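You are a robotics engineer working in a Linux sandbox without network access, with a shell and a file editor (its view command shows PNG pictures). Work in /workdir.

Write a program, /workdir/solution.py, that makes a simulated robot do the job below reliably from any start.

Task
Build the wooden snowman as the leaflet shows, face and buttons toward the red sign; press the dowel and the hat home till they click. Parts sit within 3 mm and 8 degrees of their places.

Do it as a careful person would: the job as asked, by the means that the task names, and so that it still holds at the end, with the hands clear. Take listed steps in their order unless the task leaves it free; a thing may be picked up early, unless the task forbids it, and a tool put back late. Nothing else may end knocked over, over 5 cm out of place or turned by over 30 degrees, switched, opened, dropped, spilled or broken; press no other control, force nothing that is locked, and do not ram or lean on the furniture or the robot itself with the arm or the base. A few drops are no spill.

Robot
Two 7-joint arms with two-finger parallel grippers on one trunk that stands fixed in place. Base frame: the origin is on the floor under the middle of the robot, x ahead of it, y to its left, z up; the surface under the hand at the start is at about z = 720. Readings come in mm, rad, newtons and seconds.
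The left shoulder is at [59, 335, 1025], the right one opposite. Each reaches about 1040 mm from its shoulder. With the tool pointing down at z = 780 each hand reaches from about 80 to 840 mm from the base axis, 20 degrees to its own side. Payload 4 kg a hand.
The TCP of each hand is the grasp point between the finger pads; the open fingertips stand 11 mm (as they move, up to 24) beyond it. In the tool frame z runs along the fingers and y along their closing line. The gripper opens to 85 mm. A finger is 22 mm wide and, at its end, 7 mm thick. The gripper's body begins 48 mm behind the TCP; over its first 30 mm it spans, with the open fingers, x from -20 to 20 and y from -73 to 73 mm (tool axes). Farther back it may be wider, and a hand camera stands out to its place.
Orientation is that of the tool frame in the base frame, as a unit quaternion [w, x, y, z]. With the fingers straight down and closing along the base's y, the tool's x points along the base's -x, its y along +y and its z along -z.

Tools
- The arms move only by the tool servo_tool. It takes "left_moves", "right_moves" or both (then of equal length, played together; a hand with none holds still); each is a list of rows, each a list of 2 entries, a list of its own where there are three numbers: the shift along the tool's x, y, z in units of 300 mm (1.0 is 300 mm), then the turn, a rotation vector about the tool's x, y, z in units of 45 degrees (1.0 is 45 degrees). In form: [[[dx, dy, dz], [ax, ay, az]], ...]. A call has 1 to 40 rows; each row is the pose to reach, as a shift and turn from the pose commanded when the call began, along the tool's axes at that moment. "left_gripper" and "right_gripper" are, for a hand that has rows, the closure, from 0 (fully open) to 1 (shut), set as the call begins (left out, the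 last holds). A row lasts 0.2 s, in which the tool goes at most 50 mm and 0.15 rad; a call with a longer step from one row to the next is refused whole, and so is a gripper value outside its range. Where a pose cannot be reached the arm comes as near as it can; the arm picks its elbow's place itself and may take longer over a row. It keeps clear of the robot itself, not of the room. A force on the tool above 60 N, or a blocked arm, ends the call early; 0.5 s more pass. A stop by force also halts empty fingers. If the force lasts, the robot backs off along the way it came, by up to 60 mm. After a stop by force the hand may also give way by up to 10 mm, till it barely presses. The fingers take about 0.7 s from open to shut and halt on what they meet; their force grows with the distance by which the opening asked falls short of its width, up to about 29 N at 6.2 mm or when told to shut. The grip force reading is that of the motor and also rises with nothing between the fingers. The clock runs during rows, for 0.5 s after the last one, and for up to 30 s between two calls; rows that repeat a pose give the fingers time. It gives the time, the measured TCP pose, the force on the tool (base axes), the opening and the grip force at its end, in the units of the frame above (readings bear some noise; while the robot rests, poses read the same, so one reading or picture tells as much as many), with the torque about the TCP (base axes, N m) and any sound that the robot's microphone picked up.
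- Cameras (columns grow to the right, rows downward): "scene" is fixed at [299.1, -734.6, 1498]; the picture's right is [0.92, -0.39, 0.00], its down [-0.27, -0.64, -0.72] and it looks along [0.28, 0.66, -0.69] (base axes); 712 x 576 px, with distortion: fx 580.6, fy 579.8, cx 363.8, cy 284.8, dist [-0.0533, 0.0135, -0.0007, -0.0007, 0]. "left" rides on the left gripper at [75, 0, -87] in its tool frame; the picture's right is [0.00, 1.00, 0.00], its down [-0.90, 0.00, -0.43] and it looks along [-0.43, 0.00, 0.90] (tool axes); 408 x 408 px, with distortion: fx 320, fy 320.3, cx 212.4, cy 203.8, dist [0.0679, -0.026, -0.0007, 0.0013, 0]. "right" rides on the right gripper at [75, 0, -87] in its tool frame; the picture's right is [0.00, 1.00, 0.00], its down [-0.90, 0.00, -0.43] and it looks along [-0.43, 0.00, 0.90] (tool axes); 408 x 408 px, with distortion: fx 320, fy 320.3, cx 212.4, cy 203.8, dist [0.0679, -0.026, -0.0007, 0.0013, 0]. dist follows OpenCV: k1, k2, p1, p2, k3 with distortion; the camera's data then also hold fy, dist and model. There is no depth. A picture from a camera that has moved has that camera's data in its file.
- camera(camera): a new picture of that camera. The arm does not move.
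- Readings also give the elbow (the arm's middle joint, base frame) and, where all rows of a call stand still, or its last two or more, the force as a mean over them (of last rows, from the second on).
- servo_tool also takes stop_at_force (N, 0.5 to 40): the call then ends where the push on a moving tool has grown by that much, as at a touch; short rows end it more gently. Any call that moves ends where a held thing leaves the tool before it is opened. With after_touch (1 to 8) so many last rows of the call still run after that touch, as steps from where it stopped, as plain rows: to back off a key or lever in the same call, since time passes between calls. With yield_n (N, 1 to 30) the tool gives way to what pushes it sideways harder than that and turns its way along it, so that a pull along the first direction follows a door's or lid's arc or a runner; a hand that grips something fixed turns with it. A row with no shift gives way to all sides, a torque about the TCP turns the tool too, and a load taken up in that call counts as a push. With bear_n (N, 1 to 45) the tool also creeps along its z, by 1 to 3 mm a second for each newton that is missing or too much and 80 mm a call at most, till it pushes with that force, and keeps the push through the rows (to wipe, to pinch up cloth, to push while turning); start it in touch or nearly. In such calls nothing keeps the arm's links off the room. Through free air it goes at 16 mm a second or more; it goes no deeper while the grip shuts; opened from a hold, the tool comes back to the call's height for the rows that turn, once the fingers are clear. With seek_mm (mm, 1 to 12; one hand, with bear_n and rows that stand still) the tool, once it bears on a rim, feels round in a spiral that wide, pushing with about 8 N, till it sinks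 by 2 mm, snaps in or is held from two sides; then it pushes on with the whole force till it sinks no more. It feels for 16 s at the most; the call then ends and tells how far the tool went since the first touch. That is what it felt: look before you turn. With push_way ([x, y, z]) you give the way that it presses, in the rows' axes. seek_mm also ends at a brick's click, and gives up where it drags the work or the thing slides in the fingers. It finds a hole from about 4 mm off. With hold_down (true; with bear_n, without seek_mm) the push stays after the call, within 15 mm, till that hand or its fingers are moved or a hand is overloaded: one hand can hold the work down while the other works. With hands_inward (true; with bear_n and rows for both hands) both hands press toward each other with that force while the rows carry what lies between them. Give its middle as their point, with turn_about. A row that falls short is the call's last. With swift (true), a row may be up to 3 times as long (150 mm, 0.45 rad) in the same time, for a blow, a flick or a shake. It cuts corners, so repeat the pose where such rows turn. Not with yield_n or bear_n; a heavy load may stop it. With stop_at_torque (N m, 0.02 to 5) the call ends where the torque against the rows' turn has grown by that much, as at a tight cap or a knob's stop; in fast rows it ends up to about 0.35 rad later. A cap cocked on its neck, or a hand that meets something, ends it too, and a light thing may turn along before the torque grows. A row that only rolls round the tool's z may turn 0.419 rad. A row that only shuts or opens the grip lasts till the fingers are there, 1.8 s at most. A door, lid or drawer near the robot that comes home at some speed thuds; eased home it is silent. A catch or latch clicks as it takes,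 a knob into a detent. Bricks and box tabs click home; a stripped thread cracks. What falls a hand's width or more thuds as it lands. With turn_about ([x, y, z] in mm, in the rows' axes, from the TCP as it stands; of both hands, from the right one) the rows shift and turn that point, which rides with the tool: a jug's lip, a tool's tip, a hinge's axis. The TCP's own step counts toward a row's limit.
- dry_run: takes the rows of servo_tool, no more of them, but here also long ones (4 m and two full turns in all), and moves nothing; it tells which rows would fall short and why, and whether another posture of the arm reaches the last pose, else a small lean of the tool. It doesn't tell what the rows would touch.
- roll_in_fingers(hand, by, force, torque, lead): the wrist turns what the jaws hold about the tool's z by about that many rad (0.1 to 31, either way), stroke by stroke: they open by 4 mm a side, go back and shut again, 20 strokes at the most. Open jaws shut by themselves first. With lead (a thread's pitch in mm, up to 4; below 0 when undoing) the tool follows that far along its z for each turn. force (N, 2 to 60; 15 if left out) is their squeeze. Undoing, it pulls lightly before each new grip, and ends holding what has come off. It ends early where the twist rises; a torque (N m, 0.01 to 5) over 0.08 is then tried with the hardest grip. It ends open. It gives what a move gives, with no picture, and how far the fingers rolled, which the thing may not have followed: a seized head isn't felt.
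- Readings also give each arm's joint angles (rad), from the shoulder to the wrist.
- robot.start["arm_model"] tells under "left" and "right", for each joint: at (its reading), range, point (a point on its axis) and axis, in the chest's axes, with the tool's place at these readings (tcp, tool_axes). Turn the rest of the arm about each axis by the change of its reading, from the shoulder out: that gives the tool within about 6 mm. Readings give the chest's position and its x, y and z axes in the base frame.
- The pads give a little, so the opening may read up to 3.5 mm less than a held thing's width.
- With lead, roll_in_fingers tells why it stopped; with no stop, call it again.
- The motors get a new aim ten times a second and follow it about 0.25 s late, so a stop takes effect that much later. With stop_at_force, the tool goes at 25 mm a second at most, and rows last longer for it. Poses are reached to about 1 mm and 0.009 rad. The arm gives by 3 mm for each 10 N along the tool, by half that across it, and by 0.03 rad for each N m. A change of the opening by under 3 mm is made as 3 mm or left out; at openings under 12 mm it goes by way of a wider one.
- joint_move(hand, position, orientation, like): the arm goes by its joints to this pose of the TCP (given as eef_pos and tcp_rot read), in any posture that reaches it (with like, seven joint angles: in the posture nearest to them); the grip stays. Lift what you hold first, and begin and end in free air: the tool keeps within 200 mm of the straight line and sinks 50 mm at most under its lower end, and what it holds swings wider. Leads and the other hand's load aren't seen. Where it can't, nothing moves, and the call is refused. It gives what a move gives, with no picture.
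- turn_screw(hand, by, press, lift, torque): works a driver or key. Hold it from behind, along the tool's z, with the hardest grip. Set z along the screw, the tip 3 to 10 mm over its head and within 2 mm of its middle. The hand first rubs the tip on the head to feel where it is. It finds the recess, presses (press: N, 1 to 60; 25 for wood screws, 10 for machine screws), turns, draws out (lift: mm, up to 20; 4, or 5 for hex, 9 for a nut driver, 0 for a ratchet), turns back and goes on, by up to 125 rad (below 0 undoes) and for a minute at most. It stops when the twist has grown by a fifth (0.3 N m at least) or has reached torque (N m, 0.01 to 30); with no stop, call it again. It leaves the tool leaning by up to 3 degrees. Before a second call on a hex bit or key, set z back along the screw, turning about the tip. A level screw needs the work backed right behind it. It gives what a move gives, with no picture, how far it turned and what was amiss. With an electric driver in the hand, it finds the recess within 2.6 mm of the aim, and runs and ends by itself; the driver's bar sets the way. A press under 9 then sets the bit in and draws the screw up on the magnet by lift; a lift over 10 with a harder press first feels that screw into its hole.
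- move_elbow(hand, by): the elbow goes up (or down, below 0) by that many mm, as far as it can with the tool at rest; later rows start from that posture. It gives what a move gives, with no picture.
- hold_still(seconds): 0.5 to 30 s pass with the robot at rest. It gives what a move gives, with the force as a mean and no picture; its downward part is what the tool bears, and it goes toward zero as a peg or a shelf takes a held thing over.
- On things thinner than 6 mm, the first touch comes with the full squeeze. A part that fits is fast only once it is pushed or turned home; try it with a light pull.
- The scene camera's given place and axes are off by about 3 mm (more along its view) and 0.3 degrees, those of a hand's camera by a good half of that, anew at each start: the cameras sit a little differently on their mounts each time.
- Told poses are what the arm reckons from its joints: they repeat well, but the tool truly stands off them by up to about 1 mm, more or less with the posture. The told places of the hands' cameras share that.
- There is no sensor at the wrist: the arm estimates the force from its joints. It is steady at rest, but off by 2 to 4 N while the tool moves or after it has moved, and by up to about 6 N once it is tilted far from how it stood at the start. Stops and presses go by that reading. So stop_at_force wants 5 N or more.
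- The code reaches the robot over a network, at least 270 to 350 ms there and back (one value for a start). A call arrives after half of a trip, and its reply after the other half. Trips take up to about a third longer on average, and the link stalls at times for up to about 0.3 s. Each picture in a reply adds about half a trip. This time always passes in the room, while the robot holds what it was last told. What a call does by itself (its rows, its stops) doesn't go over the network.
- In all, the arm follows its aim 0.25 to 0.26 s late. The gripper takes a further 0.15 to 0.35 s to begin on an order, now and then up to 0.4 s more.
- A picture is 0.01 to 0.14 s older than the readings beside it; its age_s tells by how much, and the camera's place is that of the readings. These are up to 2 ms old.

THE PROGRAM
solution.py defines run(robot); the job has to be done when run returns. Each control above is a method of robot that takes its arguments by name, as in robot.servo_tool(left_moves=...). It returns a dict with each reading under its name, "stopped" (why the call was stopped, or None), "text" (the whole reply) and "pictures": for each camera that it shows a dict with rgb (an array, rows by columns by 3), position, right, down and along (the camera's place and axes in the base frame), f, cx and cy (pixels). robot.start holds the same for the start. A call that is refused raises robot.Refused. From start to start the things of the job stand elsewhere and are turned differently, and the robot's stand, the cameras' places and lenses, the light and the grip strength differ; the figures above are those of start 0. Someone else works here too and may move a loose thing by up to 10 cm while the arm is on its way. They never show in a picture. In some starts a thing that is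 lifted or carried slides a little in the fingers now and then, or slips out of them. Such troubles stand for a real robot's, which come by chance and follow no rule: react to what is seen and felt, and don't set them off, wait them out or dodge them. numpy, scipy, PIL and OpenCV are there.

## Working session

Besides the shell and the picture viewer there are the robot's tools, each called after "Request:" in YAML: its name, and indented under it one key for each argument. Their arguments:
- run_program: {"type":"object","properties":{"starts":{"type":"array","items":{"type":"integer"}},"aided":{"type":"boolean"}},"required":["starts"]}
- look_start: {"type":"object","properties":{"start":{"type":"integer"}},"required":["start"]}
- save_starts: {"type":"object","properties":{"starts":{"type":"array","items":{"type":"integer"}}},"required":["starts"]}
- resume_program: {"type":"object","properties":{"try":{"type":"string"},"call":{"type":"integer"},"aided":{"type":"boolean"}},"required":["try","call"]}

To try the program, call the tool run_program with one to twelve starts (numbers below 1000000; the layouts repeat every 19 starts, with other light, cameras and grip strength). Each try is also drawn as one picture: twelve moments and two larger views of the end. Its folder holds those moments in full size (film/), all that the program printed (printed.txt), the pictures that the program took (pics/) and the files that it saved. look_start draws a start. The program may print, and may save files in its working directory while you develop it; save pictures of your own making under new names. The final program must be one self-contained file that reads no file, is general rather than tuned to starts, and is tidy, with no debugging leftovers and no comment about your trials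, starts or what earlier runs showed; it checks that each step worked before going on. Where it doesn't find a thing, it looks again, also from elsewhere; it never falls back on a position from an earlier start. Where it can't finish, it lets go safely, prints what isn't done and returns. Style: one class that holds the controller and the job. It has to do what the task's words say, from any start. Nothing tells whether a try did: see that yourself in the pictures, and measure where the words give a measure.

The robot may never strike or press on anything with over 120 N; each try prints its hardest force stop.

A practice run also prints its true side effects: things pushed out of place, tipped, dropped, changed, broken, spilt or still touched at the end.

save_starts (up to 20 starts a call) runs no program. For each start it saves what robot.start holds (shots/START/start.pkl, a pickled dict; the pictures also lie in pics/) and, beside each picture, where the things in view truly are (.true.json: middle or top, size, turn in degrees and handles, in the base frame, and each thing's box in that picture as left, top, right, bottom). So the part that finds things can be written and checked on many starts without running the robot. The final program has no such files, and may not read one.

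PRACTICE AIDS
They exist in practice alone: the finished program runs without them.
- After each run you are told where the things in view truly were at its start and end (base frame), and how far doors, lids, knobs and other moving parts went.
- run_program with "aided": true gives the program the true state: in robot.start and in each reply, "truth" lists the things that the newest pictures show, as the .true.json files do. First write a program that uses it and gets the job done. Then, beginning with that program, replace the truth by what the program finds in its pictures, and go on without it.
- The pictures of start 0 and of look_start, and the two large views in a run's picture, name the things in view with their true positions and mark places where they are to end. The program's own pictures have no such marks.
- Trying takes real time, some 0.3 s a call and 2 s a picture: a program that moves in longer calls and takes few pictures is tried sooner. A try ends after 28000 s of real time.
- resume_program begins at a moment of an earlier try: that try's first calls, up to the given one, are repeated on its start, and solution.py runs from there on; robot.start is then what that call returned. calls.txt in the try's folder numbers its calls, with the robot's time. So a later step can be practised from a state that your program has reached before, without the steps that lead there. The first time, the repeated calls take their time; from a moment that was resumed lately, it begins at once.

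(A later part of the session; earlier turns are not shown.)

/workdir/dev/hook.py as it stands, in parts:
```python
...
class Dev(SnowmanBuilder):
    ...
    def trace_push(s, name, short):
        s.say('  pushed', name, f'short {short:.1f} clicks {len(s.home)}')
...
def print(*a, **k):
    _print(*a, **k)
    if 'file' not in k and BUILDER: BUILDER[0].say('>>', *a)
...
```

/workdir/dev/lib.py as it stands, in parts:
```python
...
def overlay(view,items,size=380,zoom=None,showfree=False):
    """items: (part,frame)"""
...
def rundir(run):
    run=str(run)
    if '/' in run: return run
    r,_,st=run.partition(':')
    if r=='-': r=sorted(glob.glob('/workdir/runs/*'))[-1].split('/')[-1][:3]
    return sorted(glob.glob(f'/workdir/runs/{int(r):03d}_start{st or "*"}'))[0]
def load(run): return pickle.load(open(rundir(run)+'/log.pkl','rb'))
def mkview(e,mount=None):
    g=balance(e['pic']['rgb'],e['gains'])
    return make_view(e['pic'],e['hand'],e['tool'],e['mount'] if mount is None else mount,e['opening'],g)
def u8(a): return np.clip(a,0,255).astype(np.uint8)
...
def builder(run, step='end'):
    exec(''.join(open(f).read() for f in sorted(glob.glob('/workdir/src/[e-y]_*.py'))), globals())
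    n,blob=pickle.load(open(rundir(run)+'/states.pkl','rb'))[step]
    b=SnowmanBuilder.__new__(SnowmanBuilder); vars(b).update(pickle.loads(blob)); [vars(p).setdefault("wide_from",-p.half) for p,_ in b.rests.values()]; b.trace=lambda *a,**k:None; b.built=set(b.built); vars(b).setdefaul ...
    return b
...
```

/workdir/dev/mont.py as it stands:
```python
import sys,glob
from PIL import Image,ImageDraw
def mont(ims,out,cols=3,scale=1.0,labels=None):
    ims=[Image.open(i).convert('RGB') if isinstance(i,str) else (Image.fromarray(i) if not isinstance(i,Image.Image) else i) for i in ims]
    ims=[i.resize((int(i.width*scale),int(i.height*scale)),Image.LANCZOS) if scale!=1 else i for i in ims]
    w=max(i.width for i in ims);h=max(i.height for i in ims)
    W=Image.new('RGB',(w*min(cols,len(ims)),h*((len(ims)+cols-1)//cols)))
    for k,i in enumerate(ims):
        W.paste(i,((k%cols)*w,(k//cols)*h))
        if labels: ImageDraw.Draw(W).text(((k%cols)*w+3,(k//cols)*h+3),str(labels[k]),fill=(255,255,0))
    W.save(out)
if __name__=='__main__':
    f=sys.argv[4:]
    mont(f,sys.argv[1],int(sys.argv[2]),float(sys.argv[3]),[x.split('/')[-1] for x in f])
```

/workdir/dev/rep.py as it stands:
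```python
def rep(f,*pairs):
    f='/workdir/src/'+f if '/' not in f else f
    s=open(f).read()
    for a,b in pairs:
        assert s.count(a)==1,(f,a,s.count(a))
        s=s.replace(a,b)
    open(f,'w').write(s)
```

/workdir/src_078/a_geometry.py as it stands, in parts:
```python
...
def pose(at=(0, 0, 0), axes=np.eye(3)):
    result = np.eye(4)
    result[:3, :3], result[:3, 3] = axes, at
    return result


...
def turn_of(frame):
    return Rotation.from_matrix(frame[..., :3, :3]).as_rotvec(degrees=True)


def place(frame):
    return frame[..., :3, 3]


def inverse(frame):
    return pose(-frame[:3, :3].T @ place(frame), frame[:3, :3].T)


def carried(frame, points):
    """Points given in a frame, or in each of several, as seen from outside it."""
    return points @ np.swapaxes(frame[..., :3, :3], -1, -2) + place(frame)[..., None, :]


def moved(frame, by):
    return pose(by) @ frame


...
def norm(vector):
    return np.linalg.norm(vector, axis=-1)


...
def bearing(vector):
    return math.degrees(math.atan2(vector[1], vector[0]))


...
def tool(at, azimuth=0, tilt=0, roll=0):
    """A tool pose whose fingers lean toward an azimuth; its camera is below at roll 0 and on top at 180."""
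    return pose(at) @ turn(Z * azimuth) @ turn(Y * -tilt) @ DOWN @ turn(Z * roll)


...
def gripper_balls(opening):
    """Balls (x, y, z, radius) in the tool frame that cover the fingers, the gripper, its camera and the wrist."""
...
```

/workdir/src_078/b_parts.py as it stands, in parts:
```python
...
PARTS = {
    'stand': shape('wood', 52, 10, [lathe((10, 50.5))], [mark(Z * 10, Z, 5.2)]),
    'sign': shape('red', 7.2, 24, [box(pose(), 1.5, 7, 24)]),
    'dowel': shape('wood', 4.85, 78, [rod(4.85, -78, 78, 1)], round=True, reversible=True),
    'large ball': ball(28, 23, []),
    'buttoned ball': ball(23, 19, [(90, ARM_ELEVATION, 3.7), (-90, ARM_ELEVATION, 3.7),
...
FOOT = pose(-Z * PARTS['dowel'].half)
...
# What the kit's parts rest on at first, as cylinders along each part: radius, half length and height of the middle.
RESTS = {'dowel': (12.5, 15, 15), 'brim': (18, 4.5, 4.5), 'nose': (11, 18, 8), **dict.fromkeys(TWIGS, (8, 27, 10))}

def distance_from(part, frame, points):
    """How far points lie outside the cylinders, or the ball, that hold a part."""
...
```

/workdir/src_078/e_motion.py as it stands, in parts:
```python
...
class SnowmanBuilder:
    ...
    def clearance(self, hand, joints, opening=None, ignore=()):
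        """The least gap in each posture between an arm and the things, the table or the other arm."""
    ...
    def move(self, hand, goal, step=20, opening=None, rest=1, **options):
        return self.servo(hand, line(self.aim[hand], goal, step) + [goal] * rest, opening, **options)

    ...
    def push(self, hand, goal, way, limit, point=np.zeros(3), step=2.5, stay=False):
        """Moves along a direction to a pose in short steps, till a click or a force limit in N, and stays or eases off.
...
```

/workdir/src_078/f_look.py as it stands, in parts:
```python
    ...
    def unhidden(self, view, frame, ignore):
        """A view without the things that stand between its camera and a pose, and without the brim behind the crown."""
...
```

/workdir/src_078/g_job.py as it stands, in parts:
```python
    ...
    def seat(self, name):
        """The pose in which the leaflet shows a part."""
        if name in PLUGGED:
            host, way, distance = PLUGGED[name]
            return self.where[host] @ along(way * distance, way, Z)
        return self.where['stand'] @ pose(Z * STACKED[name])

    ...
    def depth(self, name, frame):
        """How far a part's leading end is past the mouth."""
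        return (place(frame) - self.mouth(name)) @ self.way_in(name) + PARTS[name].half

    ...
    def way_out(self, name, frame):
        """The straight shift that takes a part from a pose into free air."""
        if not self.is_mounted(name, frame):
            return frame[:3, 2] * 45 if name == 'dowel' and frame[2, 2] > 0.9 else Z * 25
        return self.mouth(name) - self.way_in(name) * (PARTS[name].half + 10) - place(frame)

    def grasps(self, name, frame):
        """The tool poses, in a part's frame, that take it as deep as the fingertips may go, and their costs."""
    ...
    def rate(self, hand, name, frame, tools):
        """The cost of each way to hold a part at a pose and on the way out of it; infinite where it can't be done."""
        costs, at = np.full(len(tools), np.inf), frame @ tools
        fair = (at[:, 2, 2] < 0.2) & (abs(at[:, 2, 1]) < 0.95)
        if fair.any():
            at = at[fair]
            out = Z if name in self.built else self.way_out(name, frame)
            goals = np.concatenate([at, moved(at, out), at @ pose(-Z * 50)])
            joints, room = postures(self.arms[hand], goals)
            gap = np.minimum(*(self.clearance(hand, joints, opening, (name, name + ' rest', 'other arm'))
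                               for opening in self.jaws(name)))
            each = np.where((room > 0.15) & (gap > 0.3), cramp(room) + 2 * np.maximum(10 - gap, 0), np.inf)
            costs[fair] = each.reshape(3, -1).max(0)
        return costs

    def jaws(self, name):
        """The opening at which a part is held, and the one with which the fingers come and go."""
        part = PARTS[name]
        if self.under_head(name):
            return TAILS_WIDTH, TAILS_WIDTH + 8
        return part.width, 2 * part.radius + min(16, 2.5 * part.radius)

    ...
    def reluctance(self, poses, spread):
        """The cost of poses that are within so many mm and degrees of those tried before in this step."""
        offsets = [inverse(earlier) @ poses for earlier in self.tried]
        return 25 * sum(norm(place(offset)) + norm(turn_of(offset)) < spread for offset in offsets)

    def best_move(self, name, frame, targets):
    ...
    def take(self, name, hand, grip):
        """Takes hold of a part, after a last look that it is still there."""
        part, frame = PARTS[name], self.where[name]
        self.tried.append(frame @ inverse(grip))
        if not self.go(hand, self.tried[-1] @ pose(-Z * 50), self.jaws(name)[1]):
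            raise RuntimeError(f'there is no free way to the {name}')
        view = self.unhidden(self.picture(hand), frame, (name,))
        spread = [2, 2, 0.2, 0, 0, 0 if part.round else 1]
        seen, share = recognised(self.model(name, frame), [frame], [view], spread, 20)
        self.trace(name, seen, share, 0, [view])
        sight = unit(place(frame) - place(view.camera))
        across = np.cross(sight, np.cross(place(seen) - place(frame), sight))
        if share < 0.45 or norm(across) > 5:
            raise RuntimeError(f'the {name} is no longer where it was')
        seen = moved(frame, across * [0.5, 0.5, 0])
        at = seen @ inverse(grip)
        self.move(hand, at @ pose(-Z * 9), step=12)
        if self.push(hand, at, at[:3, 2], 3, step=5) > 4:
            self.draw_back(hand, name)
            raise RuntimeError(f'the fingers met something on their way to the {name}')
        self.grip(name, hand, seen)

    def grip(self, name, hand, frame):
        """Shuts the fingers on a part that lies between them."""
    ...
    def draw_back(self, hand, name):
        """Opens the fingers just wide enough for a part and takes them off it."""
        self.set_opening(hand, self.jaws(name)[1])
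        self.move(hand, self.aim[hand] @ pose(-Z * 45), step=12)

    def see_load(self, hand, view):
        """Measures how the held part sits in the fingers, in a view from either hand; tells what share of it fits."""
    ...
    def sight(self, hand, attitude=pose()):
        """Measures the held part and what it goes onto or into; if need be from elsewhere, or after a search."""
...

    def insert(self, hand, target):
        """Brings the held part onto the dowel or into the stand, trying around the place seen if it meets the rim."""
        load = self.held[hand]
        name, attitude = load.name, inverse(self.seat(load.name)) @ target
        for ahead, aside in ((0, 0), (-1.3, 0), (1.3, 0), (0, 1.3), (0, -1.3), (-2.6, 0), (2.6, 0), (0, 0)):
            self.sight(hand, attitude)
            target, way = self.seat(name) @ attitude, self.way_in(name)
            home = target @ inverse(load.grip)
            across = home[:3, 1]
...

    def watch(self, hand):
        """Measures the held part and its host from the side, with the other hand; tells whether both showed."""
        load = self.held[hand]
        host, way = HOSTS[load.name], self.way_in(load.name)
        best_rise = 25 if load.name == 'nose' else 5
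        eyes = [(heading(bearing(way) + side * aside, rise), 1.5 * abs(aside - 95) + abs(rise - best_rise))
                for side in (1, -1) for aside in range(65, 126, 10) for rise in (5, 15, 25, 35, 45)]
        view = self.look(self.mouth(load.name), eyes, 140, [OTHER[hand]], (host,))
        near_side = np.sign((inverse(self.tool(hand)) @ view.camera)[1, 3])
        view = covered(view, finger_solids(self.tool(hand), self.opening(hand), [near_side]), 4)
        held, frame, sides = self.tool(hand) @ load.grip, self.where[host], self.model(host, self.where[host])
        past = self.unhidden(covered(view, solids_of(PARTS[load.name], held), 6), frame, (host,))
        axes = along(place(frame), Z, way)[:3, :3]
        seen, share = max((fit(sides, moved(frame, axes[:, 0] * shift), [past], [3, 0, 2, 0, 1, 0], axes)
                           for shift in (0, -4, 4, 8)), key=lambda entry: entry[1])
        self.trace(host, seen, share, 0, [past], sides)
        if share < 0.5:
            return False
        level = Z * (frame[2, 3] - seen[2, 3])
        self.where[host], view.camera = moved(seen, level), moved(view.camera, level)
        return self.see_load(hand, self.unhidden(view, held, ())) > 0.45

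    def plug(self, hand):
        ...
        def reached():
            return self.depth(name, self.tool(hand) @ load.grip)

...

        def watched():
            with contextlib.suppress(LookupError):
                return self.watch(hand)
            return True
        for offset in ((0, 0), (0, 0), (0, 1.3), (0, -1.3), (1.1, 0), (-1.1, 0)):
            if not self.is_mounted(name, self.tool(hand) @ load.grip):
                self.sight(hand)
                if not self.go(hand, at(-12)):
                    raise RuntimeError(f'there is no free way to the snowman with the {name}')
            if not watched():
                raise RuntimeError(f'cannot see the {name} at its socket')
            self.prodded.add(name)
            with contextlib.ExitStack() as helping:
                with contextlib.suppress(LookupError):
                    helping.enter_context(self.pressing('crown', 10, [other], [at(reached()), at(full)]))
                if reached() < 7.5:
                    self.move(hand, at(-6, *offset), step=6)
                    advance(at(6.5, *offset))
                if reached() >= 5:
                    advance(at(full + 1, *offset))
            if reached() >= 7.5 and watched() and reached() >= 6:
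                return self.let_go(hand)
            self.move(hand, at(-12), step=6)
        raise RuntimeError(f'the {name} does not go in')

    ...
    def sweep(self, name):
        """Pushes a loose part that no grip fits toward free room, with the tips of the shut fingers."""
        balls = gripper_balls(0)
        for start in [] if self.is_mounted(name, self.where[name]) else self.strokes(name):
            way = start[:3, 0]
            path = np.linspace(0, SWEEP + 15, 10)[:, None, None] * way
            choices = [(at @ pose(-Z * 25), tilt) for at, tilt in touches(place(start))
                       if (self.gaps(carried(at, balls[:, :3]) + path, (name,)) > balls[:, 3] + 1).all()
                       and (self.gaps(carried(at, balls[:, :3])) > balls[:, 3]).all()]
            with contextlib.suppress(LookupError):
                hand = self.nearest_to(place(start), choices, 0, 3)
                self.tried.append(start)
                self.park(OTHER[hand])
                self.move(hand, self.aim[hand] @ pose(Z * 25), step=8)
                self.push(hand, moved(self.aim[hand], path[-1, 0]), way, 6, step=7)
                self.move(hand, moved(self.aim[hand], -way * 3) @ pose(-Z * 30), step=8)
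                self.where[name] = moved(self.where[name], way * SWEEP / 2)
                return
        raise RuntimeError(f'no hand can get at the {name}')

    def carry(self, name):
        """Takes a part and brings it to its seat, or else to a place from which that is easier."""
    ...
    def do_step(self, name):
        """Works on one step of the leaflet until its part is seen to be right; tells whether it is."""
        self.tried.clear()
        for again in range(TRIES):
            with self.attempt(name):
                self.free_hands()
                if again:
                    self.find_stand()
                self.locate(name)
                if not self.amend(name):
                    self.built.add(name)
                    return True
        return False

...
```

```bash
cd /workdir && sed -n '/=== STEP right twig/,/=== DONE right twig/p' runs/078_start273/trace.txt | head -50 | cut -c1-170
```

```text
[630 1275s] === STEP right twig
[632 1279s] inspect right twig r 1 [ 524.3 -346.9  742.8] az -66.6 tilt 90.6 share 0.87 lead inf err [-0.7  0.1  0.8] yaw -0.1 truetilt 0
[634 1282s] inspect right twig r 2 [ 524.8 -347.6  741.3] az 67.9 tilt 88.8 share 0.88 lead inf err [-0.2 -0.6 -0.7] yaw -0.6 truetilt 0
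[634 1282s] PLAN right twig right cost 14 pick az 89 tilt 62 camaz 89 put az 88 tilt 38 camaz 88 [594. -58. 829.] yaw 88 grip [-8.   0.  22.8]
[638 1294s] take right twig r 1 [ 524.6 -347.6  742. ] az 89.7 tilt 90.0 share 0.90 lead 0.0 err [-0.4 -0.6 -0. ] yaw -0.3 truetilt 0
[645 1306s] see_load right twig r 1 [604.9 -76.6 838.1] az 88.3 tilt 65.6 share 0.90 lead 0.0 err [-1.1 -0.6  0.1] yaw -0.6 truetilt 24
[645 1306s] see_host stand r 1 [595.1 -15.2 736. ] az 179.2 tilt 0.0 share 0.96 lead 0.0 err [-0.9 -0.2  0. ] yaw -0.8 truetilt 0
[645 1306s] see_host buttoned ball r 1 [595.2 -15.7 811. ] az 178.2 tilt 0.1 share 0.98 lead 0.0 err [-0.8  0.3  0. ] yaw 0.2 truetilt 0
[650 1320s] watch buttoned ball l 1 [595.2 -17.3 812.9] az 178.2 tilt 0.0 share 0.89 lead 0.0 err [-0.8 -1.3  1.9] yaw 0.2 truetilt 0
[650 1320s] see_load right twig l 1 [592.7 -77.4 838.7] az 88.5 tilt 65.8 share 0.90 lead 0.0 err [-1.3 -1.4 -0.3] yaw 0.4 truetilt 25
[660 1337s]   pushed crown short 2.4 clicks 3
[666 1345s]   pushed right twig short -6.3 clicks 3
[670 1350s]   pushed right twig short -15.9 clicks 3
[676 1360s] watch buttoned ball l 1 [595.2 -16.3 813.5] az 178.2 tilt 0.1 share 0.87 lead 0.0 err [-0.8 -1.3  2.5] yaw -0.8 truetilt 0
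[676 1360s] see_load right twig l 1 [594.3 -52.5 827.6] az 88.5 tilt 65.0 share 0.00 lead 0.0 err [-0.7 -1.5 -0.4] yaw 0.2 truetilt 26
[679 1364s] see_load right twig r 1 [580.8 -75.9 838. ] az 87.9 tilt 65.0 share 1.00 lead 0.0 err [-1.2 -0.9  0. ] yaw -0.0 truetilt 26
[679 1364s] see_host stand r 1 [595.1 -15.5 736. ] az 179.2 tilt 0.0 share 0.97 lead 0.0 err [-0.9 -0.5  0. ] yaw -0.8 truetilt 0
[679 1364s] see_host buttoned ball r 1 [595.5 -15.8 811. ] az 177.6 tilt 0.4 share 0.98 lead 0.0 err [-0.5  0.2  0. ] yaw -0.4 truetilt 0
[682 1367s] watch buttoned ball l 1 [595.5 -16.3 813.4] az 177.6 tilt 0.4 share 0.84 lead 0.0 err [-0.5 -0.3  2.4] yaw -0.4 truetilt 0
[682 1367s] see_load right twig l 1 [592.6 -76.2 839.7] az 87.6 tilt 64.3 share 0.90 lead 0.0 err [-0.4 -1.2 -0.3] yaw -0.7 truetilt 26
[692 1384s]   pushed crown short 2.2 clicks 3
[698 1392s]   pushed right twig short -6.7 clicks 3
[704 1399s]   pushed right twig short -15.9 clicks 3
[710 1410s] watch buttoned ball l 1 [595.5 -15.1 812.7] az 177.6 tilt 0.2 share 0.82 lead 0.0 err [-0.5 -1.1  1.7] yaw -1.4 truetilt 0
[710 1410s] see_load right twig l 1 [593.7 -52.  827.6] az 87.4 tilt 64.9 share 0.00 lead 0.0 err [-1.3 -1.  -0.4] yaw -0.5 truetilt 26
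[713 1414s] see_load right twig r 1 [580.9 -74.5 838.4] az 87.6 tilt 64.9 share 1.00 lead 0.0 err [-1.1 -1.5 -0.6] yaw -0.8 truetilt 26
[713 1414s] see_host stand r 1 [595.6 -15.4 736. ] az 179.2 tilt 0.0 share 0.96 lead 0.0 err [-0.4 -0.4  0. ] yaw -0.8 truetilt 0
[713 1414s] see_host buttoned ball r 1 [595.6 -14.9 811. ] az 178.3 tilt 0.4 share 0.97 lead 0.0 err [-0.4  0.1  0. ] yaw -0.7 truetilt 0
[716 1417s] watch buttoned ball l 1 [595.6 -15.6 813.2] az 178.3 tilt 0.4 share 0.88 lead 0.0 err [-0.4 -0.6  2.2] yaw -0.7 truetilt 0
[716 1417s] see_load right twig l 1 [594.  -75.7 839.4] az 88.7 tilt 64.3 share 0.92 lead 0.0 err [-0.  -0.7 -0.6] yaw 0.3 truetilt 26
[728 1438s]   pushed crown short 2.4 clicks 3
[735 1446s]   pushed right twig short -7.5 clicks 3
[742 1455s]   pushed right twig short -15.7 clicks 3
[748 1467s] watch buttoned ball l 1 [595.6 -14.  812.7] az 178.3 tilt 0.4 share 0.73 lead 0.0 err [-0.4  0.   1.7] yaw 2.3 truetilt 0
[748 1467s] see_load right twig l 1 [593.1 -51.3 827.8] az 88.3 tilt 64.8 share 0.00 lead 0.0 err [-0.9 -1.3 -0.2] yaw 0.3 truetilt 27
[751 1471s] see_load right twig r 1 [581.3 -72.7 838.8] az 88.1 tilt 64.8 share 1.00 lead 0.0 err [-0.7 -0.7 -0.2] yaw -0.0 truetilt 27
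[751 1471s] see_host stand r 1 [595.3 -14.7 736. ] az 179.2 tilt 0.0 share 0.96 lead 0.0 err [-0.7  0.3  0. ] yaw -0.8 truetilt 0
[751 1471s] see_host buttoned ball r 1 [595.1 -14.4 811. ] az 176.8 tilt 0.5 share 0.97 lead 0.0 err [-0.9 -0.4  0. ] yaw -0.2 truetilt 0
[754 1475s] watch buttoned ball l 1 [595.  -15.2 812.9] az 176.8 tilt 0.5 share 0.92 lead 0.0 err [-1.  -1.2  1.9] yaw -0.2 truetilt 0
[754 1475s] see_load right twig l 1 [591.4 -74.5 839.3] az 87.1 tilt 63.3 share 0.92 lead 0.0 err [-0.6 -0.5 -0.7] yaw -0.0 truetilt 27
[766 1496s]   pushed crown short 2.1 clicks 3
[772 1503s]   pushed right twig short -6.4 clicks 3
[776 1508s]   pushed right twig short -15.9 clicks 3
[782 1519s] watch buttoned ball l 1 [595.2 -12.6 813.1] az 176.8 tilt 0.2 share 0.70 lead 0.0 err [0.2 0.4 2.1] yaw 2.8 truetilt 0
[782 1519s] see_load right twig l 1 [592.2 -49.7 828.5] az 87.3 tilt 64.5 share 0.00 lead 0.0 err [-0.8 -0.7 -0.5] yaw -0.0 truetilt 27
[785 1524s] see_load right twig r 1 [591.3 -83.3 838.3] az 87.3 tilt 64.5 share 0.93 lead 0.0 err [-0.7 -0.3 -0.7] yaw 0.0 truetilt 27
[785 1524s] see_host stand r 1 [595.4 -14.6 736. ] az 179.2 tilt 0.0 share 1.00 lead 0.0 err [-0.6 -0.6 -0. ] yaw -0.8 truetilt 0
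[785 1524s] see_host buttoned ball r 1 [594.9 -13.4 811. ] az 174.7 tilt 0.5 share 0.98 lead 0.0 err [-0.1 -0.4  0. ] yaw -0.3 truetilt 0
[788 1528s] watch buttoned ball l 1 [594.8 -14.5 812.8] az 174.7 tilt 0.3 share 0.95 lead 0.0 err [-0.2 -1.5  1.8] yaw -0.3 truetilt 0
[788 1528s] see_load right twig l 1 [588.1 -73.9 839.2] az 85.0 tilt 63.0 share 0.87 lead 0.0 err [-0.9 -0.9 -0.8] yaw 0.1 truetilt 27
```

```bash
cd /workdir && sed -n '/^def fit(/,/^def /p' src/c_vision.py; cat > /tmp/v1.py <<'E'
exec(open('/workdir/dev/lib.py').read())
L=load('78:273')
ims=[]
for e in L:
    if e['n'] in (650,676,748):
        v=mkview(e)
        items=[((Record(**m) if m else PARTS[n]),T) for n,T,s,m in e['fits']]
        ims.append(overlay(v,items,size=480))
cv2.imwrite('/tmp/a.png',np.hstack(ims)[...,::-1])
E
python /tmp/v1.py
```

```text
def fit(part, frame, views, spread, axes=np.eye(3), reaches=(9, 6, 4, 2.5, 1.5)):
    """The pose near a guess at which a part's outline meets the edges, and the share of the outline that does.

    spread tells how far the guess may be off: three shifts and three turns, along the given axes."""
    spread, change = np.r_[spread, 0.5, 0.6], np.zeros(8)
    for reach in reaches:
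        found = [edges(part, nudged(frame, change, axes), view, reach) for view in views]
        if sum(len(f.points) for f in found) < 12:
            return frame, 0.0

        def residuals(values):
            trial = nudged(frame, values, axes)
            return np.concatenate([misses(f, trial) - np.where(f.is_mark, values[7], values[6]) for f in found])
        weight = min(1, 40 * len(views) / sum(len(f.points) for f in found))
        change = solve(residuals, spread * math.sqrt(weight), change, reach * 0.7)
    return nudged(frame, change, axes), (abs(residuals(change)) < 1).sum() / sum(f.tried for f in found)


def window(image, corner, size):
```

View /tmp/a.png

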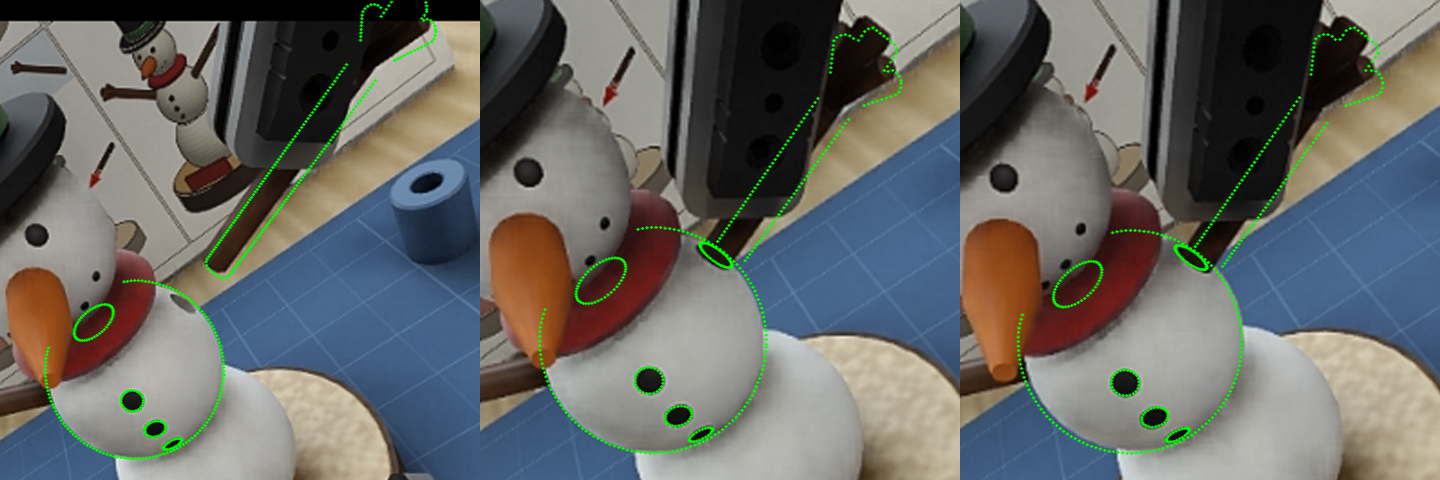

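```bash
cd /workdir && sed -n '/=== STEP nose/,$p' runs/078_start275/trace.txt | head -40 | cut -c1-170; cat > /tmp/v2.py <<'E'
exec(open('/workdir/dev/lib.py').read())
b=builder('78:275')
print({k:place(v).round(1) for k,v in b.where.items()}); print({k:(place(f).round(1),bearing(f[:3,2])) for k,(p,f) in b.rests.items()})
L=load('78:275')
ims=[]
for e in L[-4:]:
    v=mkview(e); print(e['n'],e['tag'])
    ims.append(cv2.resize(u8(v.image),(480,480)))
cv2.imwrite('/tmp/a.png',np.hstack(ims)[...,::-1])
E
python /tmp/v2.py
```

```text
[441 833s] === STEP nose
[443 836s] inspect nose l 1 [535.6 205.9 742.5] az -112.7 tilt 90.3 share 1.00 lead inf err [0.6 0.9 0.5] yaw -0.1 truetilt 0
[445 840s] inspect nose l 2 [535.6 206.  742.7] az -71.4 tilt 89.9 share 1.00 lead inf err [0.6 1.  0.7] yaw -0.2 truetilt 0
[445 840s] PLAN nose right cost 61 pick az -0 tilt 45 camaz 180 put az -0 tilt 45 camaz 180 [500.  80. 731.] yaw 0 grip [12.1  0.  17.3]
[449 849s] take nose r 1 [534.7 205.2 742. ] az -0.1 tilt 90.0 share 0.98 lead 0.0 err [-0.3  0.2  0. ] yaw -0.1 truetilt 0
[455 858s]    CALL servo_tool stopped in row 4 (right hand): the held thing left the tool; the commanded pose is now the measured one []
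[455 859s] >> nose: the nose slipped out of the fingers
[462 868s] inspect nose r 1 [571.7 -63.6 853.7] az 4.3 tilt 86.7 share 0.44 lead inf err [  32.7 -235.6  121.7] yaw 12.2 truetilt 19
[464 873s] inspect nose r 2 [573.  -64.8 853.5] az 0.6 tilt 87.6 share 0.37 lead inf err [  34.  -236.8  121.5] yaw 9.1 truetilt 19
[474 897s] inspect nose l 1 [542.9 174.3 739.1] az 174.6 tilt 95.3 share 0.99 lead inf err [3.9 2.3 7.1] yaw 1.5 truetilt 19
[476 900s] inspect nose l 2 [539.6 171.9 731.5] az 28.0 tilt 89.6 share 1.00 lead inf err [ 0.6 -0.1 -0.5] yaw -0.6 truetilt 19
[476 900s] PLAN nose left cost 23 pick az 172 tilt 0 camaz 172 put az -91 tilt 60 camaz 179 [564. -65. 854.] yaw 89 grip [-8.5  0.  19.5]
[480 911s] take nose l 1 [540.1 172.  731.5] az -7.4 tilt 90.0 share 0.96 lead 0.0 err [ 1.1 -0.  -0.5] yaw -0.4 truetilt 19
[485 919s] >> nose: the fingers met something on their way to the nose
[491 932s] inspect nose l 1 [540.7 172.3 731. ] az -3.4 tilt 88.9 share 1.00 lead inf err [ 1.7  1.3 -1. ] yaw 0.0 truetilt 19
[493 936s] inspect nose l 2 [540.1 171.9 732.6] az -30.3 tilt 88.1 share 0.96 lead inf err [1.1 0.9 0.6] yaw 0.6 truetilt 19
[493 936s] PLAN nose left cost 48 pick az 174 tilt 0 camaz 174 put az -91 tilt 60 camaz 179 [564. -65. 854.] yaw 89 grip [-8.5  0.  19.5]
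[499 950s] take nose l 1 [540.5 171.8 731.5] az -7.2 tilt 90.0 share 0.95 lead 0.0 err [ 1.5  0.8 -0.5] yaw -0.2 truetilt 19
[504 959s] >> nose: the fingers met something on their way to the nose
[509 968s] inspect nose l 1 [540.3 172.2 731.2] az -14.3 tilt 89.0 share 1.00 lead inf err [ 1.3  1.2 -0.8] yaw -0.0 truetilt 19
[511 971s] inspect nose l 2 [539.8 171.9 732.3] az -27.1 tilt 88.4 share 0.97 lead inf err [0.8 0.9 0.3] yaw 0.3 truetilt 19
[511 971s] PLAN nose left cost 73 pick az 173 tilt 0 camaz 173 put az -91 tilt 60 camaz 179 [564. -64. 854.] yaw 89 grip [-8.5  0.  19.5]
[515 983s] take nose l 1 [539.8 172.3 731.5] az -7.2 tilt 90.0 share 0.96 lead 0.0 err [ 0.8  1.3 -0.5] yaw -0.2 truetilt 19
[520 990s] >> nose: the fingers met something on their way to the nose
[525 1000s] inspect nose l 1 [540.8 172.3 731.1] az -4.1 tilt 89.4 share 1.00 lead inf err [ 1.8  1.3 -0.9] yaw -0.3 truetilt 19
[527 1003s] inspect nose l 2 [540.2 171.9 732.5] az -24.9 tilt 89.1 share 0.97 lead inf err [1.2 0.9 0.5] yaw -0.0 truetilt 19
[527 1003s] PLAN nose left cost 98 pick az 173 tilt 0 camaz 173 put az -91 tilt 60 camaz 179 [564. -64. 854.] yaw 89 grip [-8.5  0.  19.5]
[531 1014s] take nose l 1 [540.3 171.9 731.5] az -7.3 tilt 90.0 share 0.96 lead 0.0 err [ 1.3  0.9 -0.5] yaw -0.3 truetilt 19
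[536 1022s] >> nose: the fingers met something on their way to the nose
[541 1032s] inspect nose l 1 [540.7 172.  731. ] az -0.8 tilt 89.1 share 1.00 lead inf err [ 0.7  1.  -1. ] yaw -0.1 truetilt 19
[543 1035s] inspect nose l 2 [540.  171.7 732.5] az -36.3 tilt 88.9 share 0.99 lead inf err [0.  0.7 0.5] yaw 0.1 truetilt 19
[543 1035s] PLAN nose left cost 123 pick az 173 tilt 0 camaz 173 put az -91 tilt 60 camaz 179 [564. -64. 854.] yaw 89 grip [-8.5  0.  19.5]
[547 1047s] take nose l 1 [540.3 172.2 731.5] az -7.3 tilt 90.0 share 0.96 lead 0.0 err [ 0.3  1.2 -0.5] yaw -0.3 truetilt 19
[552 1055s] >> nose: the fingers met something on their way to the nose
[557 1064s] inspect nose l 1 [540.8 172.1 730.9] az -3.6 tilt 89.3 share 0.98 lead inf err [ 0.8  1.1 -1.1] yaw -0.0 truetilt 19
[559 1068s] inspect nose l 2 [540.  171.8 732.1] az 3.5 tilt 89.7 share 0.94 lead inf err [-0.   0.8  0.1] yaw -0.2 truetilt 19
[559 1068s] PLAN nose left cost 148 pick az 173 tilt 0 camaz 173 put az -91 tilt 60 camaz 179 [564. -64. 854.] yaw 89 grip [-8.5  0.  19.5]
[563 1079s] take nose l 1 [540.1 172.2 731.5] az -7.4 tilt 90.0 share 0.96 lead 0.0 err [ 0.1  1.2 -0.5] yaw -0.4 truetilt 19
[568 1087s] >> nose: the fingers met something on their way to the nose
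[573 1097s] inspect nose l 1 [541.1 172.1 731. ] az -0.8 tilt 89.3 share 0.98 lead inf err [ 1.1  1.1 -1. ] yaw -0.2 truetilt 19
{'stand': array([595.1, -64.5, 736. ]), 'sign': array([551.1, -64.4, 753. ]), 'dowel': array([594.9, -65.1, 810. ]), 'large ball': array([594.5, -64.7, 769. ]), 'buttoned ball': array([595.9, -64.4, 811. ]), 'scarf': array([595.4, -64.3, 834. ]), 'head': array([594.8, -64.8, 854. ]), 'brim': array([595.4, -66.4, 872.5]), 'crown': array([595.2, -65. , 889. ]), 'left twig': array([514.9, 298.1, 742. ]), 'right twig': array([ 524.6, -398.3,  742. ]), 'nose': array([539.9, 171.9, 731.5])}
{'dowel rest': (array([ 664.7, -182.4,  741. ]), 0.0), 'brim rest': (array([ 654.1, -284.7,  730.5]), -148.70797708283416), 'nose rest': (array([535.6, 206. , 734. ]), 179.75502541244083), 'left twig rest': (array([514.5, 298.1, 736. ]), 90.0), 'right twig rest': (array([ 525.6, -394.9,  736. ]), -90.00000000000001)}
666 find_stand
669 inspect
671 inspect
675 take
```

View /tmp/a.png

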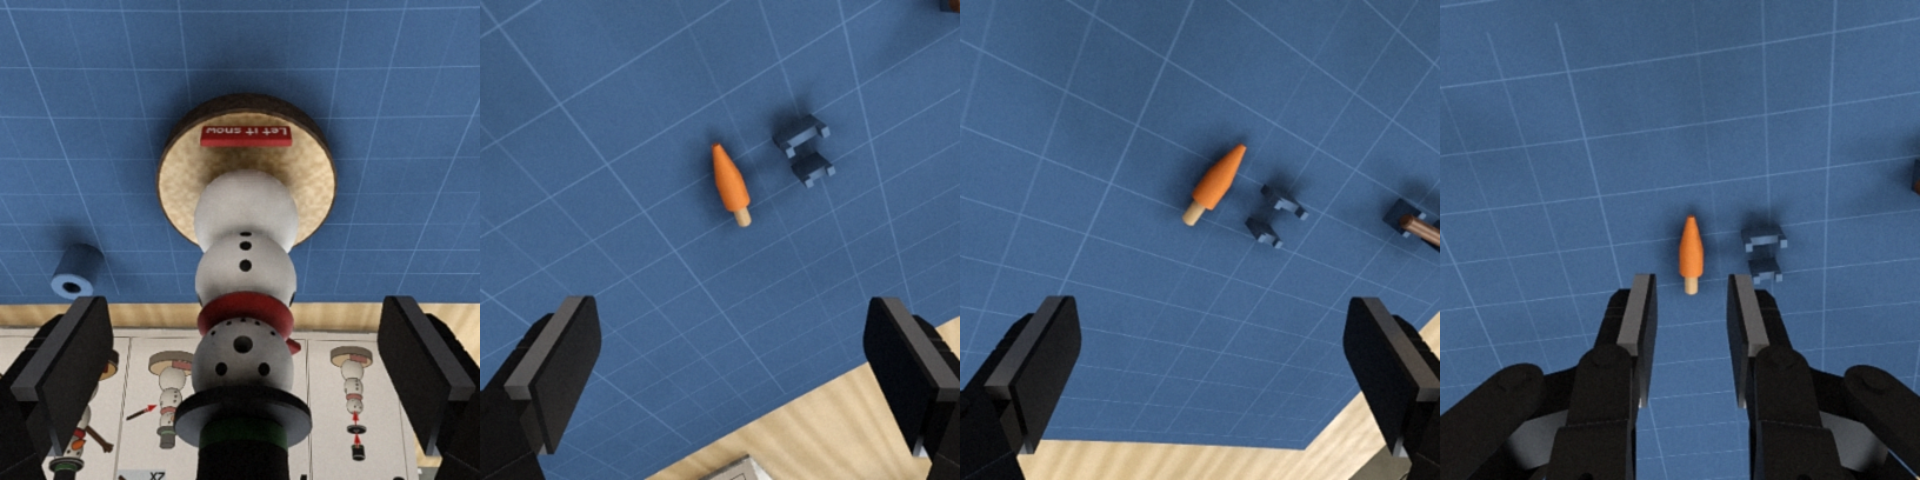

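```bash
cd /workdir && sed -n '/^def gripper_balls/,/^def /p;/^def fingertip/,/^def /p;/^def finger_solids/,/^def /p' src/a_geometry.py src/c_vision.py; cat > /tmp/v3.py <<'E'
exec(open('/workdir/dev/lib.py').read())
for k,name,kw,aim,fn,r in pickle.load(open(rundir('78:275')+'/calls.pkl','rb')):
    if 480<k<=486: print(k,name,fn,place(aim['left']).round(1),np.round(r['left_eef_pos'],1),r['left_ft_force'],r['left_ft_torque'],r['left_gripper_width'])
b=builder('78:275')
tools,costs=b.grasps('nose',b.where['nose'])
for t,c in zip(tools,costs):
    at=b.where['nose']@t
    for o in b.jaws('nose'):
        B=gripper_balls(o); p,f=b.rests['nose rest']
        g=distance_from(p,f,carried(at,B[:,:3]))-B[:,3]
        print(round(c),place(at).round(1),o,g.min().round(1),B[g.argmin()])
E
python /tmp/v3.py
```

```text
def fingertip(opening):
    """How far the fingertips stand beyond the TCP."""
    return math.sqrt(57.5 ** 2 - (opening / 2 - 5.7) ** 2) - 32.8


def gripper_balls(opening):
def gripper_balls(opening):
    """Balls (x, y, z, radius) in the tool frame that cover the fingers, the gripper, its camera and the wrist."""
    tip, half = fingertip(opening), opening / 2
    balls = [(0, 0, -69, 20), (0, 0, -110, 42), (0, 0, -150, 46), (-45, 0, -115, 16), (75, 0, -87, 22),
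             (55, 0, -108, 16), (0, 0, -200, 46), (0, 0, -250, 46), (0, 0, -305, 52)]
    for side in (1, -1):
        balls += [(x, side * (half + 3.5), tip - back, 3.5) for x in (-7.5, 0, 7.5) for back in (3.5, 14, 25)]
        balls += [(0, side * (half + 13), tip - 44, 14), (0, side * (half / 2 + 26), -42, 18),
                  (0, side * (50 + half / 10), -62, 20), (0, side * 25, -69, 20), (45, side * 22, -162, 27)]
    return np.array(balls)


def arm_balls(arm, joints, in_tool):
def finger_solids(at_tool, opening, sides=(1, -1)):
    tip, half = fingertip(opening), opening / 2
    return [solid for side in sides for solid in (
        box(at_tool @ pose((0, side * (half + 3.7), tip - 19)), 11.2, 3.9, 19.2),
        box(at_tool @ pose((0, side * (half + 14), tip - 48)), 14, 14, 16))]


def balance(rgb, gains):
481 servo_tool take [531.2 173.1 801. ] [531.4 173.3 760. ] [-1.9, 0.0, 2.0] [-0.01, -0.33, -0.04] 24.8
482 servo_tool push [531.4 173.1 760. ] [531.8 173.2 759.8] [-4.6, 0.7, 11.7] [0.23, -0.31, 0.0] 24.8
483 servo_tool push [531.4 172.9 755. ] [531.9 173.4 760. ] [-1.9, 0.0, 2.7] [0.02, -0.36, -0.03] 24.8
484 servo_tool draw_back [531.4 172.9 759.8] [531.8 173.3 760. ] [-1.7, 0.2, 2.6] [0.0, -0.35, -0.03] 24.8
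485 servo_tool draw_back [531.4 172.9 759.8] [530.9 173.4 805. ] [-0.8, 0.1, 0.3] [0.02, -0.3, -0.08] 24.8
486 servo_tool <genexpr> [531.4 172.9 804.8] [531.  173.4 805. ] [-0.6, -0.2, 0.6] [0.09, -0.25, -0.09] 24.8
14 [531.5 173.  751. ] 11.0 9.0 [ 7.5  9.  21.2  3.5]
14 [531.5 173.  751. ] 24.75 2.3 [ 7.5  15.88 20.81  3.5 ]
32 [530.1 173.2 751.6] 11.0 9.0 [ 7.5  9.  21.2  3.5]
32 [530.1 173.2 751.6] 24.75 2.2 [ 7.5  15.88 20.81  3.5 ]
37 [536.2 172.4 752.2] 11.0 9.6 [  0.   18.5 -19.3  14. ]
37 [536.2 172.4 752.2] 24.75 4.5 [ 7.5  15.88 10.31  3.5 ]
37 [555.4 169.8 752.2] 11.0 11.0 [ 0.  -9.  21.2  3.5]
37 [555.4 169.8 752.2] 24.75 4.3 [  0.   -15.88  20.81   3.5 ]
37 [536.2 172.4 752.2] 11.0 9.6 [  0.  -18.5 -19.3  14. ]
37 [536.2 172.4 752.2] 24.75 4.5 [ -7.5  -15.88  10.31   3.5 ]
37 [555.4 169.8 752.2] 11.0 11.0 [ 0.   9.  21.2  3.5]
37 [555.4 169.8 752.2] 24.75 4.3 [ 0.   15.88 20.81  3.5 ]
```

```bash
cd /workdir && cat > /tmp/e1.py <<'E'
exec(open('/workdir/dev/rep.py').read())
rep('b_parts.py',("'nose': (11, 18, 8)","'nose': (14, 18, 8)"))
rep('g_job.py',
("""            gap = np.minimum(*(self.clearance(hand, joints, opening, (name, name + ' rest', 'other arm'))
                               for opening in self.jaws(name)))
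""","""            core = carried(frame, np.outer((-1, 0, 1), Z * PARTS[name].half))
            under = [rest for rest, thing in self.rests.items() if distance_from(*thing, core).min() < 6]
            gap = np.minimum(*(self.clearance(hand, joints, opening, (name, *under, 'other arm'))
                               for opening in self.jaws(name)))
"""),
("""        \"\"\"The cost of poses that are within so many mm and degrees of those tried before in this step.\"\"\"
        offsets = [inverse(earlier) @ poses for earlier in self.tried]
        return 25 * sum(norm(place(offset)) + norm(turn_of(offset)) < spread for offset in offsets)
""","""        \"\"\"The cost of poses within so many mm and degrees of those tried before in this step; at last infinite.\"\"\"
        offsets = [inverse(earlier) @ poses for earlier in self.tried]
        tries = sum(norm(place(offset)) + norm(turn_of(offset)) < spread for offset in offsets)
        return np.where(tries < 6, 25 * tries, np.inf)
"""),
("""            self.draw_back(hand, name)
            raise RuntimeError(f'the fingers met something on their way to the {name}')
""","""            self.tried += [at, at]
            self.draw_back(hand, name)
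            raise RuntimeError(f'the fingers met something on their way to the {name}')
"""),
("""                return
        raise RuntimeError(f'no hand can get at the {name}')
""","""                return
        self.tried.clear()
        raise RuntimeError(f'no hand can get at the {name}')
"""),
("""    def watch(self, hand):
        \"\"\"Measures the held part and its host from the side, with the other hand; tells whether both showed.\"\"\"
""","""    def watch(self, hand, least):
        \"\"\"Measures the held part and its host from the side, with the other hand.

        Tells whether the host showed, and at least this share of the part.\"\"\"
"""),
("return self.see_load(hand, self.unhidden(view, held, ())) > 0.45","return self.see_load(hand, self.unhidden(view, held, ())) >= least"),
("""        def watched():
            with contextlib.suppress(LookupError):
                return self.watch(hand)
""","""        def watched(least):
            with contextlib.suppress(LookupError):
                return self.watch(hand, least)
"""),
("if not watched():","if not watched(0.45):"),
("reached() >= 7.5 and watched() and","reached() >= 7.5 and watched(0) and"),
("""    def insert(self, hand, target):""","""    def feel_foot(self, hand):
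        \"\"\"Measures how far the held dowel stands out of the fingers, by touching the stand beside the hole.\"\"\"
        load = self.held[hand]
        self.sight(hand)
        above = moved(self.seat('dowel'), self.way_out('dowel', self.seat('dowel')) + 14 * Y) @ inverse(load.grip)
        self.move(hand, moved(above, Z * 3), step=12)
        if self.push(hand, moved(above, -Z * 20), -Z, 4, place(load.grip @ FOOT)) > 1:
            load.grip = load.grip @ pose(Z * self.depth('dowel', self.tool(hand) @ load.grip))
        self.trace_push('dowel foot', load.grip[2, 3])
        self.move(hand, moved(self.aim[hand], Z * 15), step=8)

    def insert(self, hand, target):"""),
)
E
python /tmp/e1.py; grep -n "" runs/078_start269/trace.txt | awk -F'[][ ]' '$2>=700 && $2<=935' | cut -d: -f2- | cut -c1-165
```

```text
[710 1452s]   pushed crown short 1.6 clicks 3
[717 1461s]   pushed right twig short -7.2 clicks 3
[718 1461s]    CALL servo_tool stopped in row 2 (right hand): the held thing left the tool; the commanded pose is now the measured one []
[720 1466s] >> right twig: the right twig slipped out of the fingers
[729 1483s] inspect right twig r 1 [ 645.3 -156.4  829.7] az 93.0 tilt 62.1 share 0.23 lead inf err [  0.3 -77.4   1.7] yaw -175.8 truetilt 25
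[741 1506s] inspect right twig r 1 [ 621.3 -262.4  741.4] az -66.7 tilt 91.8 share 0.71 lead inf err [ 1.3 -3.4 12.4] yaw 0.7 truetilt 0
[743 1510s] inspect right twig r 2 [ 619.9 -258.4  728.8] az -169.8 tilt 89.8 share 0.85 lead inf err [-0.1  0.6 -0.2] yaw 0.4 truetilt 0
[743 1510s] === STEP buttoned ball
[745 1518s] inspect buttoned ball r 1 [ 645.5 -115.8  810.8] az 179.9 tilt 0.2 share 0.89 lead 2.3 err [ 0.5  0.2 -0.2] yaw -0.1 truetilt 0
[749 1529s] inspect buttoned ball r 2 [ 645.2 -115.8  810.9] az 179.8 tilt 0.1 share 0.92 lead 3.3 err [ 0.2  0.2 -0.1] yaw -0.2 truetilt 0
[749 1529s] === DONE buttoned ball
[753 1535s] inspect right twig r 1 [ 619.5 -258.5  729.3] az 41.9 tilt 90.0 share 0.75 lead inf err [-0.5  0.5  0.3] yaw 0.2 truetilt 0
[755 1539s] inspect right twig r 2 [ 619.8 -257.9  728.6] az 121.5 tilt 89.2 share 0.70 lead inf err [-0.2  1.1 -0.4] yaw 0.1 truetilt 0
[755 1539s] PLAN right twig right cost 74 pick az -48 tilt 0 camaz 132 put az 60 tilt 0 camaz 60 [540.  20. 729.] yaw 0 grip [-7.   0.  21.6]
[759 1552s] take right twig r 1 [ 619.9 -258.3  729.2] az 132.6 tilt 90.0 share 0.90 lead 0.0 err [-0.1  0.7  0.2] yaw 0.6 truetilt 0
[766 1566s] see_load right twig r 1 [540.2  20.3 753.4] az -30.7 tilt 90.0 share 0.91 lead 0.0 err [0.2 0.3 1.4] yaw 0.2 truetilt 2
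[779 1589s] inspect right twig l 1 [540.3  19.8 731.8] az -122.5 tilt 92.9 share 0.86 lead inf err [ 0.3 -0.2  2.8] yaw -0.9 truetilt 0
[782 1596s] inspect right twig l 2 [539.3  19.9 728.5] az 96.1 tilt 88.8 share 0.82 lead inf err [-0.7 -0.1 -0.5] yaw 0.5 truetilt 0
[782 1596s] PLAN right twig right cost 34 pick az 61 tilt 62 camaz 61 put az 90 tilt 37 camaz 90 [ 645. -156.  830.] yaw 90 grip [-8.   0.  23.7]
[786 1606s] take right twig r 1 [538.8  20.8 729.2] az 60.5 tilt 90.0 share 0.75 lead 0.0 err [-1.2  0.8  0.2] yaw 0.5 truetilt 0
[793 1619s] see_load right twig r 1 [ 633.2 -174.7  838.6] az 89.6 tilt 65.2 share 1.00 lead 0.0 err [ 0.2  0.3 -0.4] yaw 0.5 truetilt 25
[793 1619s] see_host stand r 1 [ 644.6 -115.5  736. ] az -180.0 tilt 0.0 share 0.96 lead 0.0 err [-0.4  0.5 -0. ] yaw 0.0 truetilt 0
[793 1619s] see_host buttoned ball r 1 [ 645.1 -115.3  811. ] az -179.8 tilt 0.3 share 0.86 lead 0.0 err [ 0.1  0.7 -0. ] yaw 0.2 truetilt 0
[798 1633s] watch buttoned ball l 1 [ 645.1 -115.7  810. ] az -179.8 tilt 0.2 share 0.92 lead 0.0 err [ 0.1  0.3 -1. ] yaw 0.2 truetilt 0
[798 1633s] see_load right twig l 1 [ 645.2 -175.7  839.5] az 90.3 tilt 65.0 share 0.92 lead 0.0 err [ 0.2  0.3 -0.5] yaw 0.2 truetilt 25
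[814 1660s]   pushed crown short 1.5 clicks 3
[820 1667s]   pushed right twig short -6.3 clicks 3
[827 1676s]   pushed right twig short -15.5 clicks 3
[835 1693s] watch buttoned ball l 1 [ 645.1 -114.8  810.5] az -179.8 tilt 0.1 share 0.91 lead 0.0 err [ 0.1  0.2 -0.5] yaw -0.8 truetilt 0
[835 1693s] see_load right twig l 1 [ 645.4 -151.8  827.9] az 90.3 tilt 65.2 share 1.00 lead 0.0 err [-0.6  0.2 -0.1] yaw 0.2 truetilt 25
[843 1715s] inspect right twig r 1 [ 646.9 -151.7  827.7] az 90.3 tilt 65.4 share 0.86 lead inf err [ 0.9  0.3 -0.3] yaw 0.5 truetilt 25
[847 1728s] inspect right twig r 2 [ 646.  -151.6  827.8] az 92.6 tilt 66.3 share 0.88 lead inf err [ 0.   0.4 -0.2] yaw -1.5 truetilt 25
[854 1758s]   pushed twigs short -2.3 clicks 3
[860 1776s] inspect right twig r 1 [ 647.4 -151.3  827.6] az 91.6 tilt 65.8 share 0.90 lead inf err [ 1.4  0.7 -0.4] yaw 1.5 truetilt 25
[864 1790s] inspect right twig r 2 [ 645.6 -151.1  828. ] az 91.2 tilt 67.3 share 0.78 lead inf err [-0.4  0.9 -0. ] yaw -1.8 truetilt 25
[864 1790s] === DONE right twig
[864 1790s] === STEP buttoned ball
[868 1805s] inspect buttoned ball r 1 [ 647.1 -114.2  811.3] az -179.5 tilt 0.1 share 0.90 lead 2.4 err [1.1 0.8 0.3] yaw 0.5 truetilt 0
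[871 1814s] inspect buttoned ball r 2 [ 645.6 -114.2  811.9] az -179.3 tilt 0.2 share 0.81 lead 3.0 err [-0.4  0.8  0.9] yaw 0.7 truetilt 0
[871 1814s] === DONE buttoned ball
[871 1814s] === STEP scarf
[873 1818s] inspect scarf r 1 [ 646.1 -116.6  832.6] az -171.2 tilt 1.6 share 0.97 lead inf err [-2.9 -4.6 -1.4] yaw -0.2 truetilt 0
[875 1826s] inspect scarf r 2 [ 645.  -114.9  834.3] az -171.0 tilt 0.6 share 0.99 lead inf err [-4.  -2.9  0.3] yaw -0.0 truetilt 0
[875 1826s] PLAN scarf right cost 55 pick az -143 tilt 0 camaz 44 put az -145 tilt 0 camaz 35 [ 645. -116.  834.] yaw -180 grip [-33.5  -0.   22. ]
[881 1842s] take scarf r 1 [ 644.8 -114.6  834. ] az -170.7 tilt 0.0 share 1.00 lead 0.0 err [-4.2 -2.6 -0. ] yaw 0.3 truetilt 0
[885 1847s]    CALL servo_tool stopped in row 2 (right hand): the held thing left the tool; the commanded pose is now the measured one []
[894 1867s] inspect scarf r 1 [ 646.  -116.4  832.8] az 179.5 tilt 1.6 share 1.00 lead inf err [-4.  -3.4 -1.2] yaw -0.5 truetilt 0
[896 1876s] inspect scarf r 2 [ 645.  -115.   834.1] az -179.9 tilt 0.9 share 1.00 lead inf err [-5.  -2.   0.1] yaw 0.1 truetilt 0
[896 1876s] === DONE scarf
[896 1876s] === STEP head
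[898 1883s] inspect head r 1 [ 646.3 -114.2  853.3] az -135.9 tilt 0.6 share 0.75 lead 2.4 err [ 0.3  1.8 -0.7] yaw -0.9 truetilt 0
[902 1897s] inspect head r 2 [ 645.8 -115.   853.7] az -135.8 tilt 0.6 share 0.75 lead 3.2 err [-0.2  1.  -0.3] yaw -0.8 truetilt 0
[902 1897s] PLAN head left cost 193 pick az -91 tilt 75 camaz -91 put az -105 tilt 75 camaz -105 [ 645. -116.  854.] yaw -150 grip [-0.  -0.  11.1]
[906 1910s] take head l 1 [ 645.3 -115.8  854. ] az -135.8 tilt 0.0 share 0.98 lead 0.0 err [-0.7  0.2  0. ] yaw -0.8 truetilt 0
[918 1938s] inspect head r 1 [ 646.2 -115.5  854.1] az -148.4 tilt 0.7 share 0.82 lead 2.0 err [0.2 0.5 0.1] yaw 0.6 truetilt 0
[921 1949s] inspect head r 2 [ 645.6 -115.7  853.7] az -149.7 tilt 1.6 share 0.81 lead 3.2 err [-0.4  0.3 -0.3] yaw -0.7 truetilt 0
[921 1949s] PLAN head left cost 184 pick az 30 tilt 75 camaz 30 put az 20 tilt 75 camaz 20 [ 645. -115.  854.] yaw -160 grip [-0.  -0.  11.1]
[926 1970s] take head l 1 [ 644.6 -116.2  854. ] az -149.1 tilt 0.0 share 0.95 lead 0.0 err [-1.4 -0.2 -0. ] yaw -0.1 truetilt 0
```

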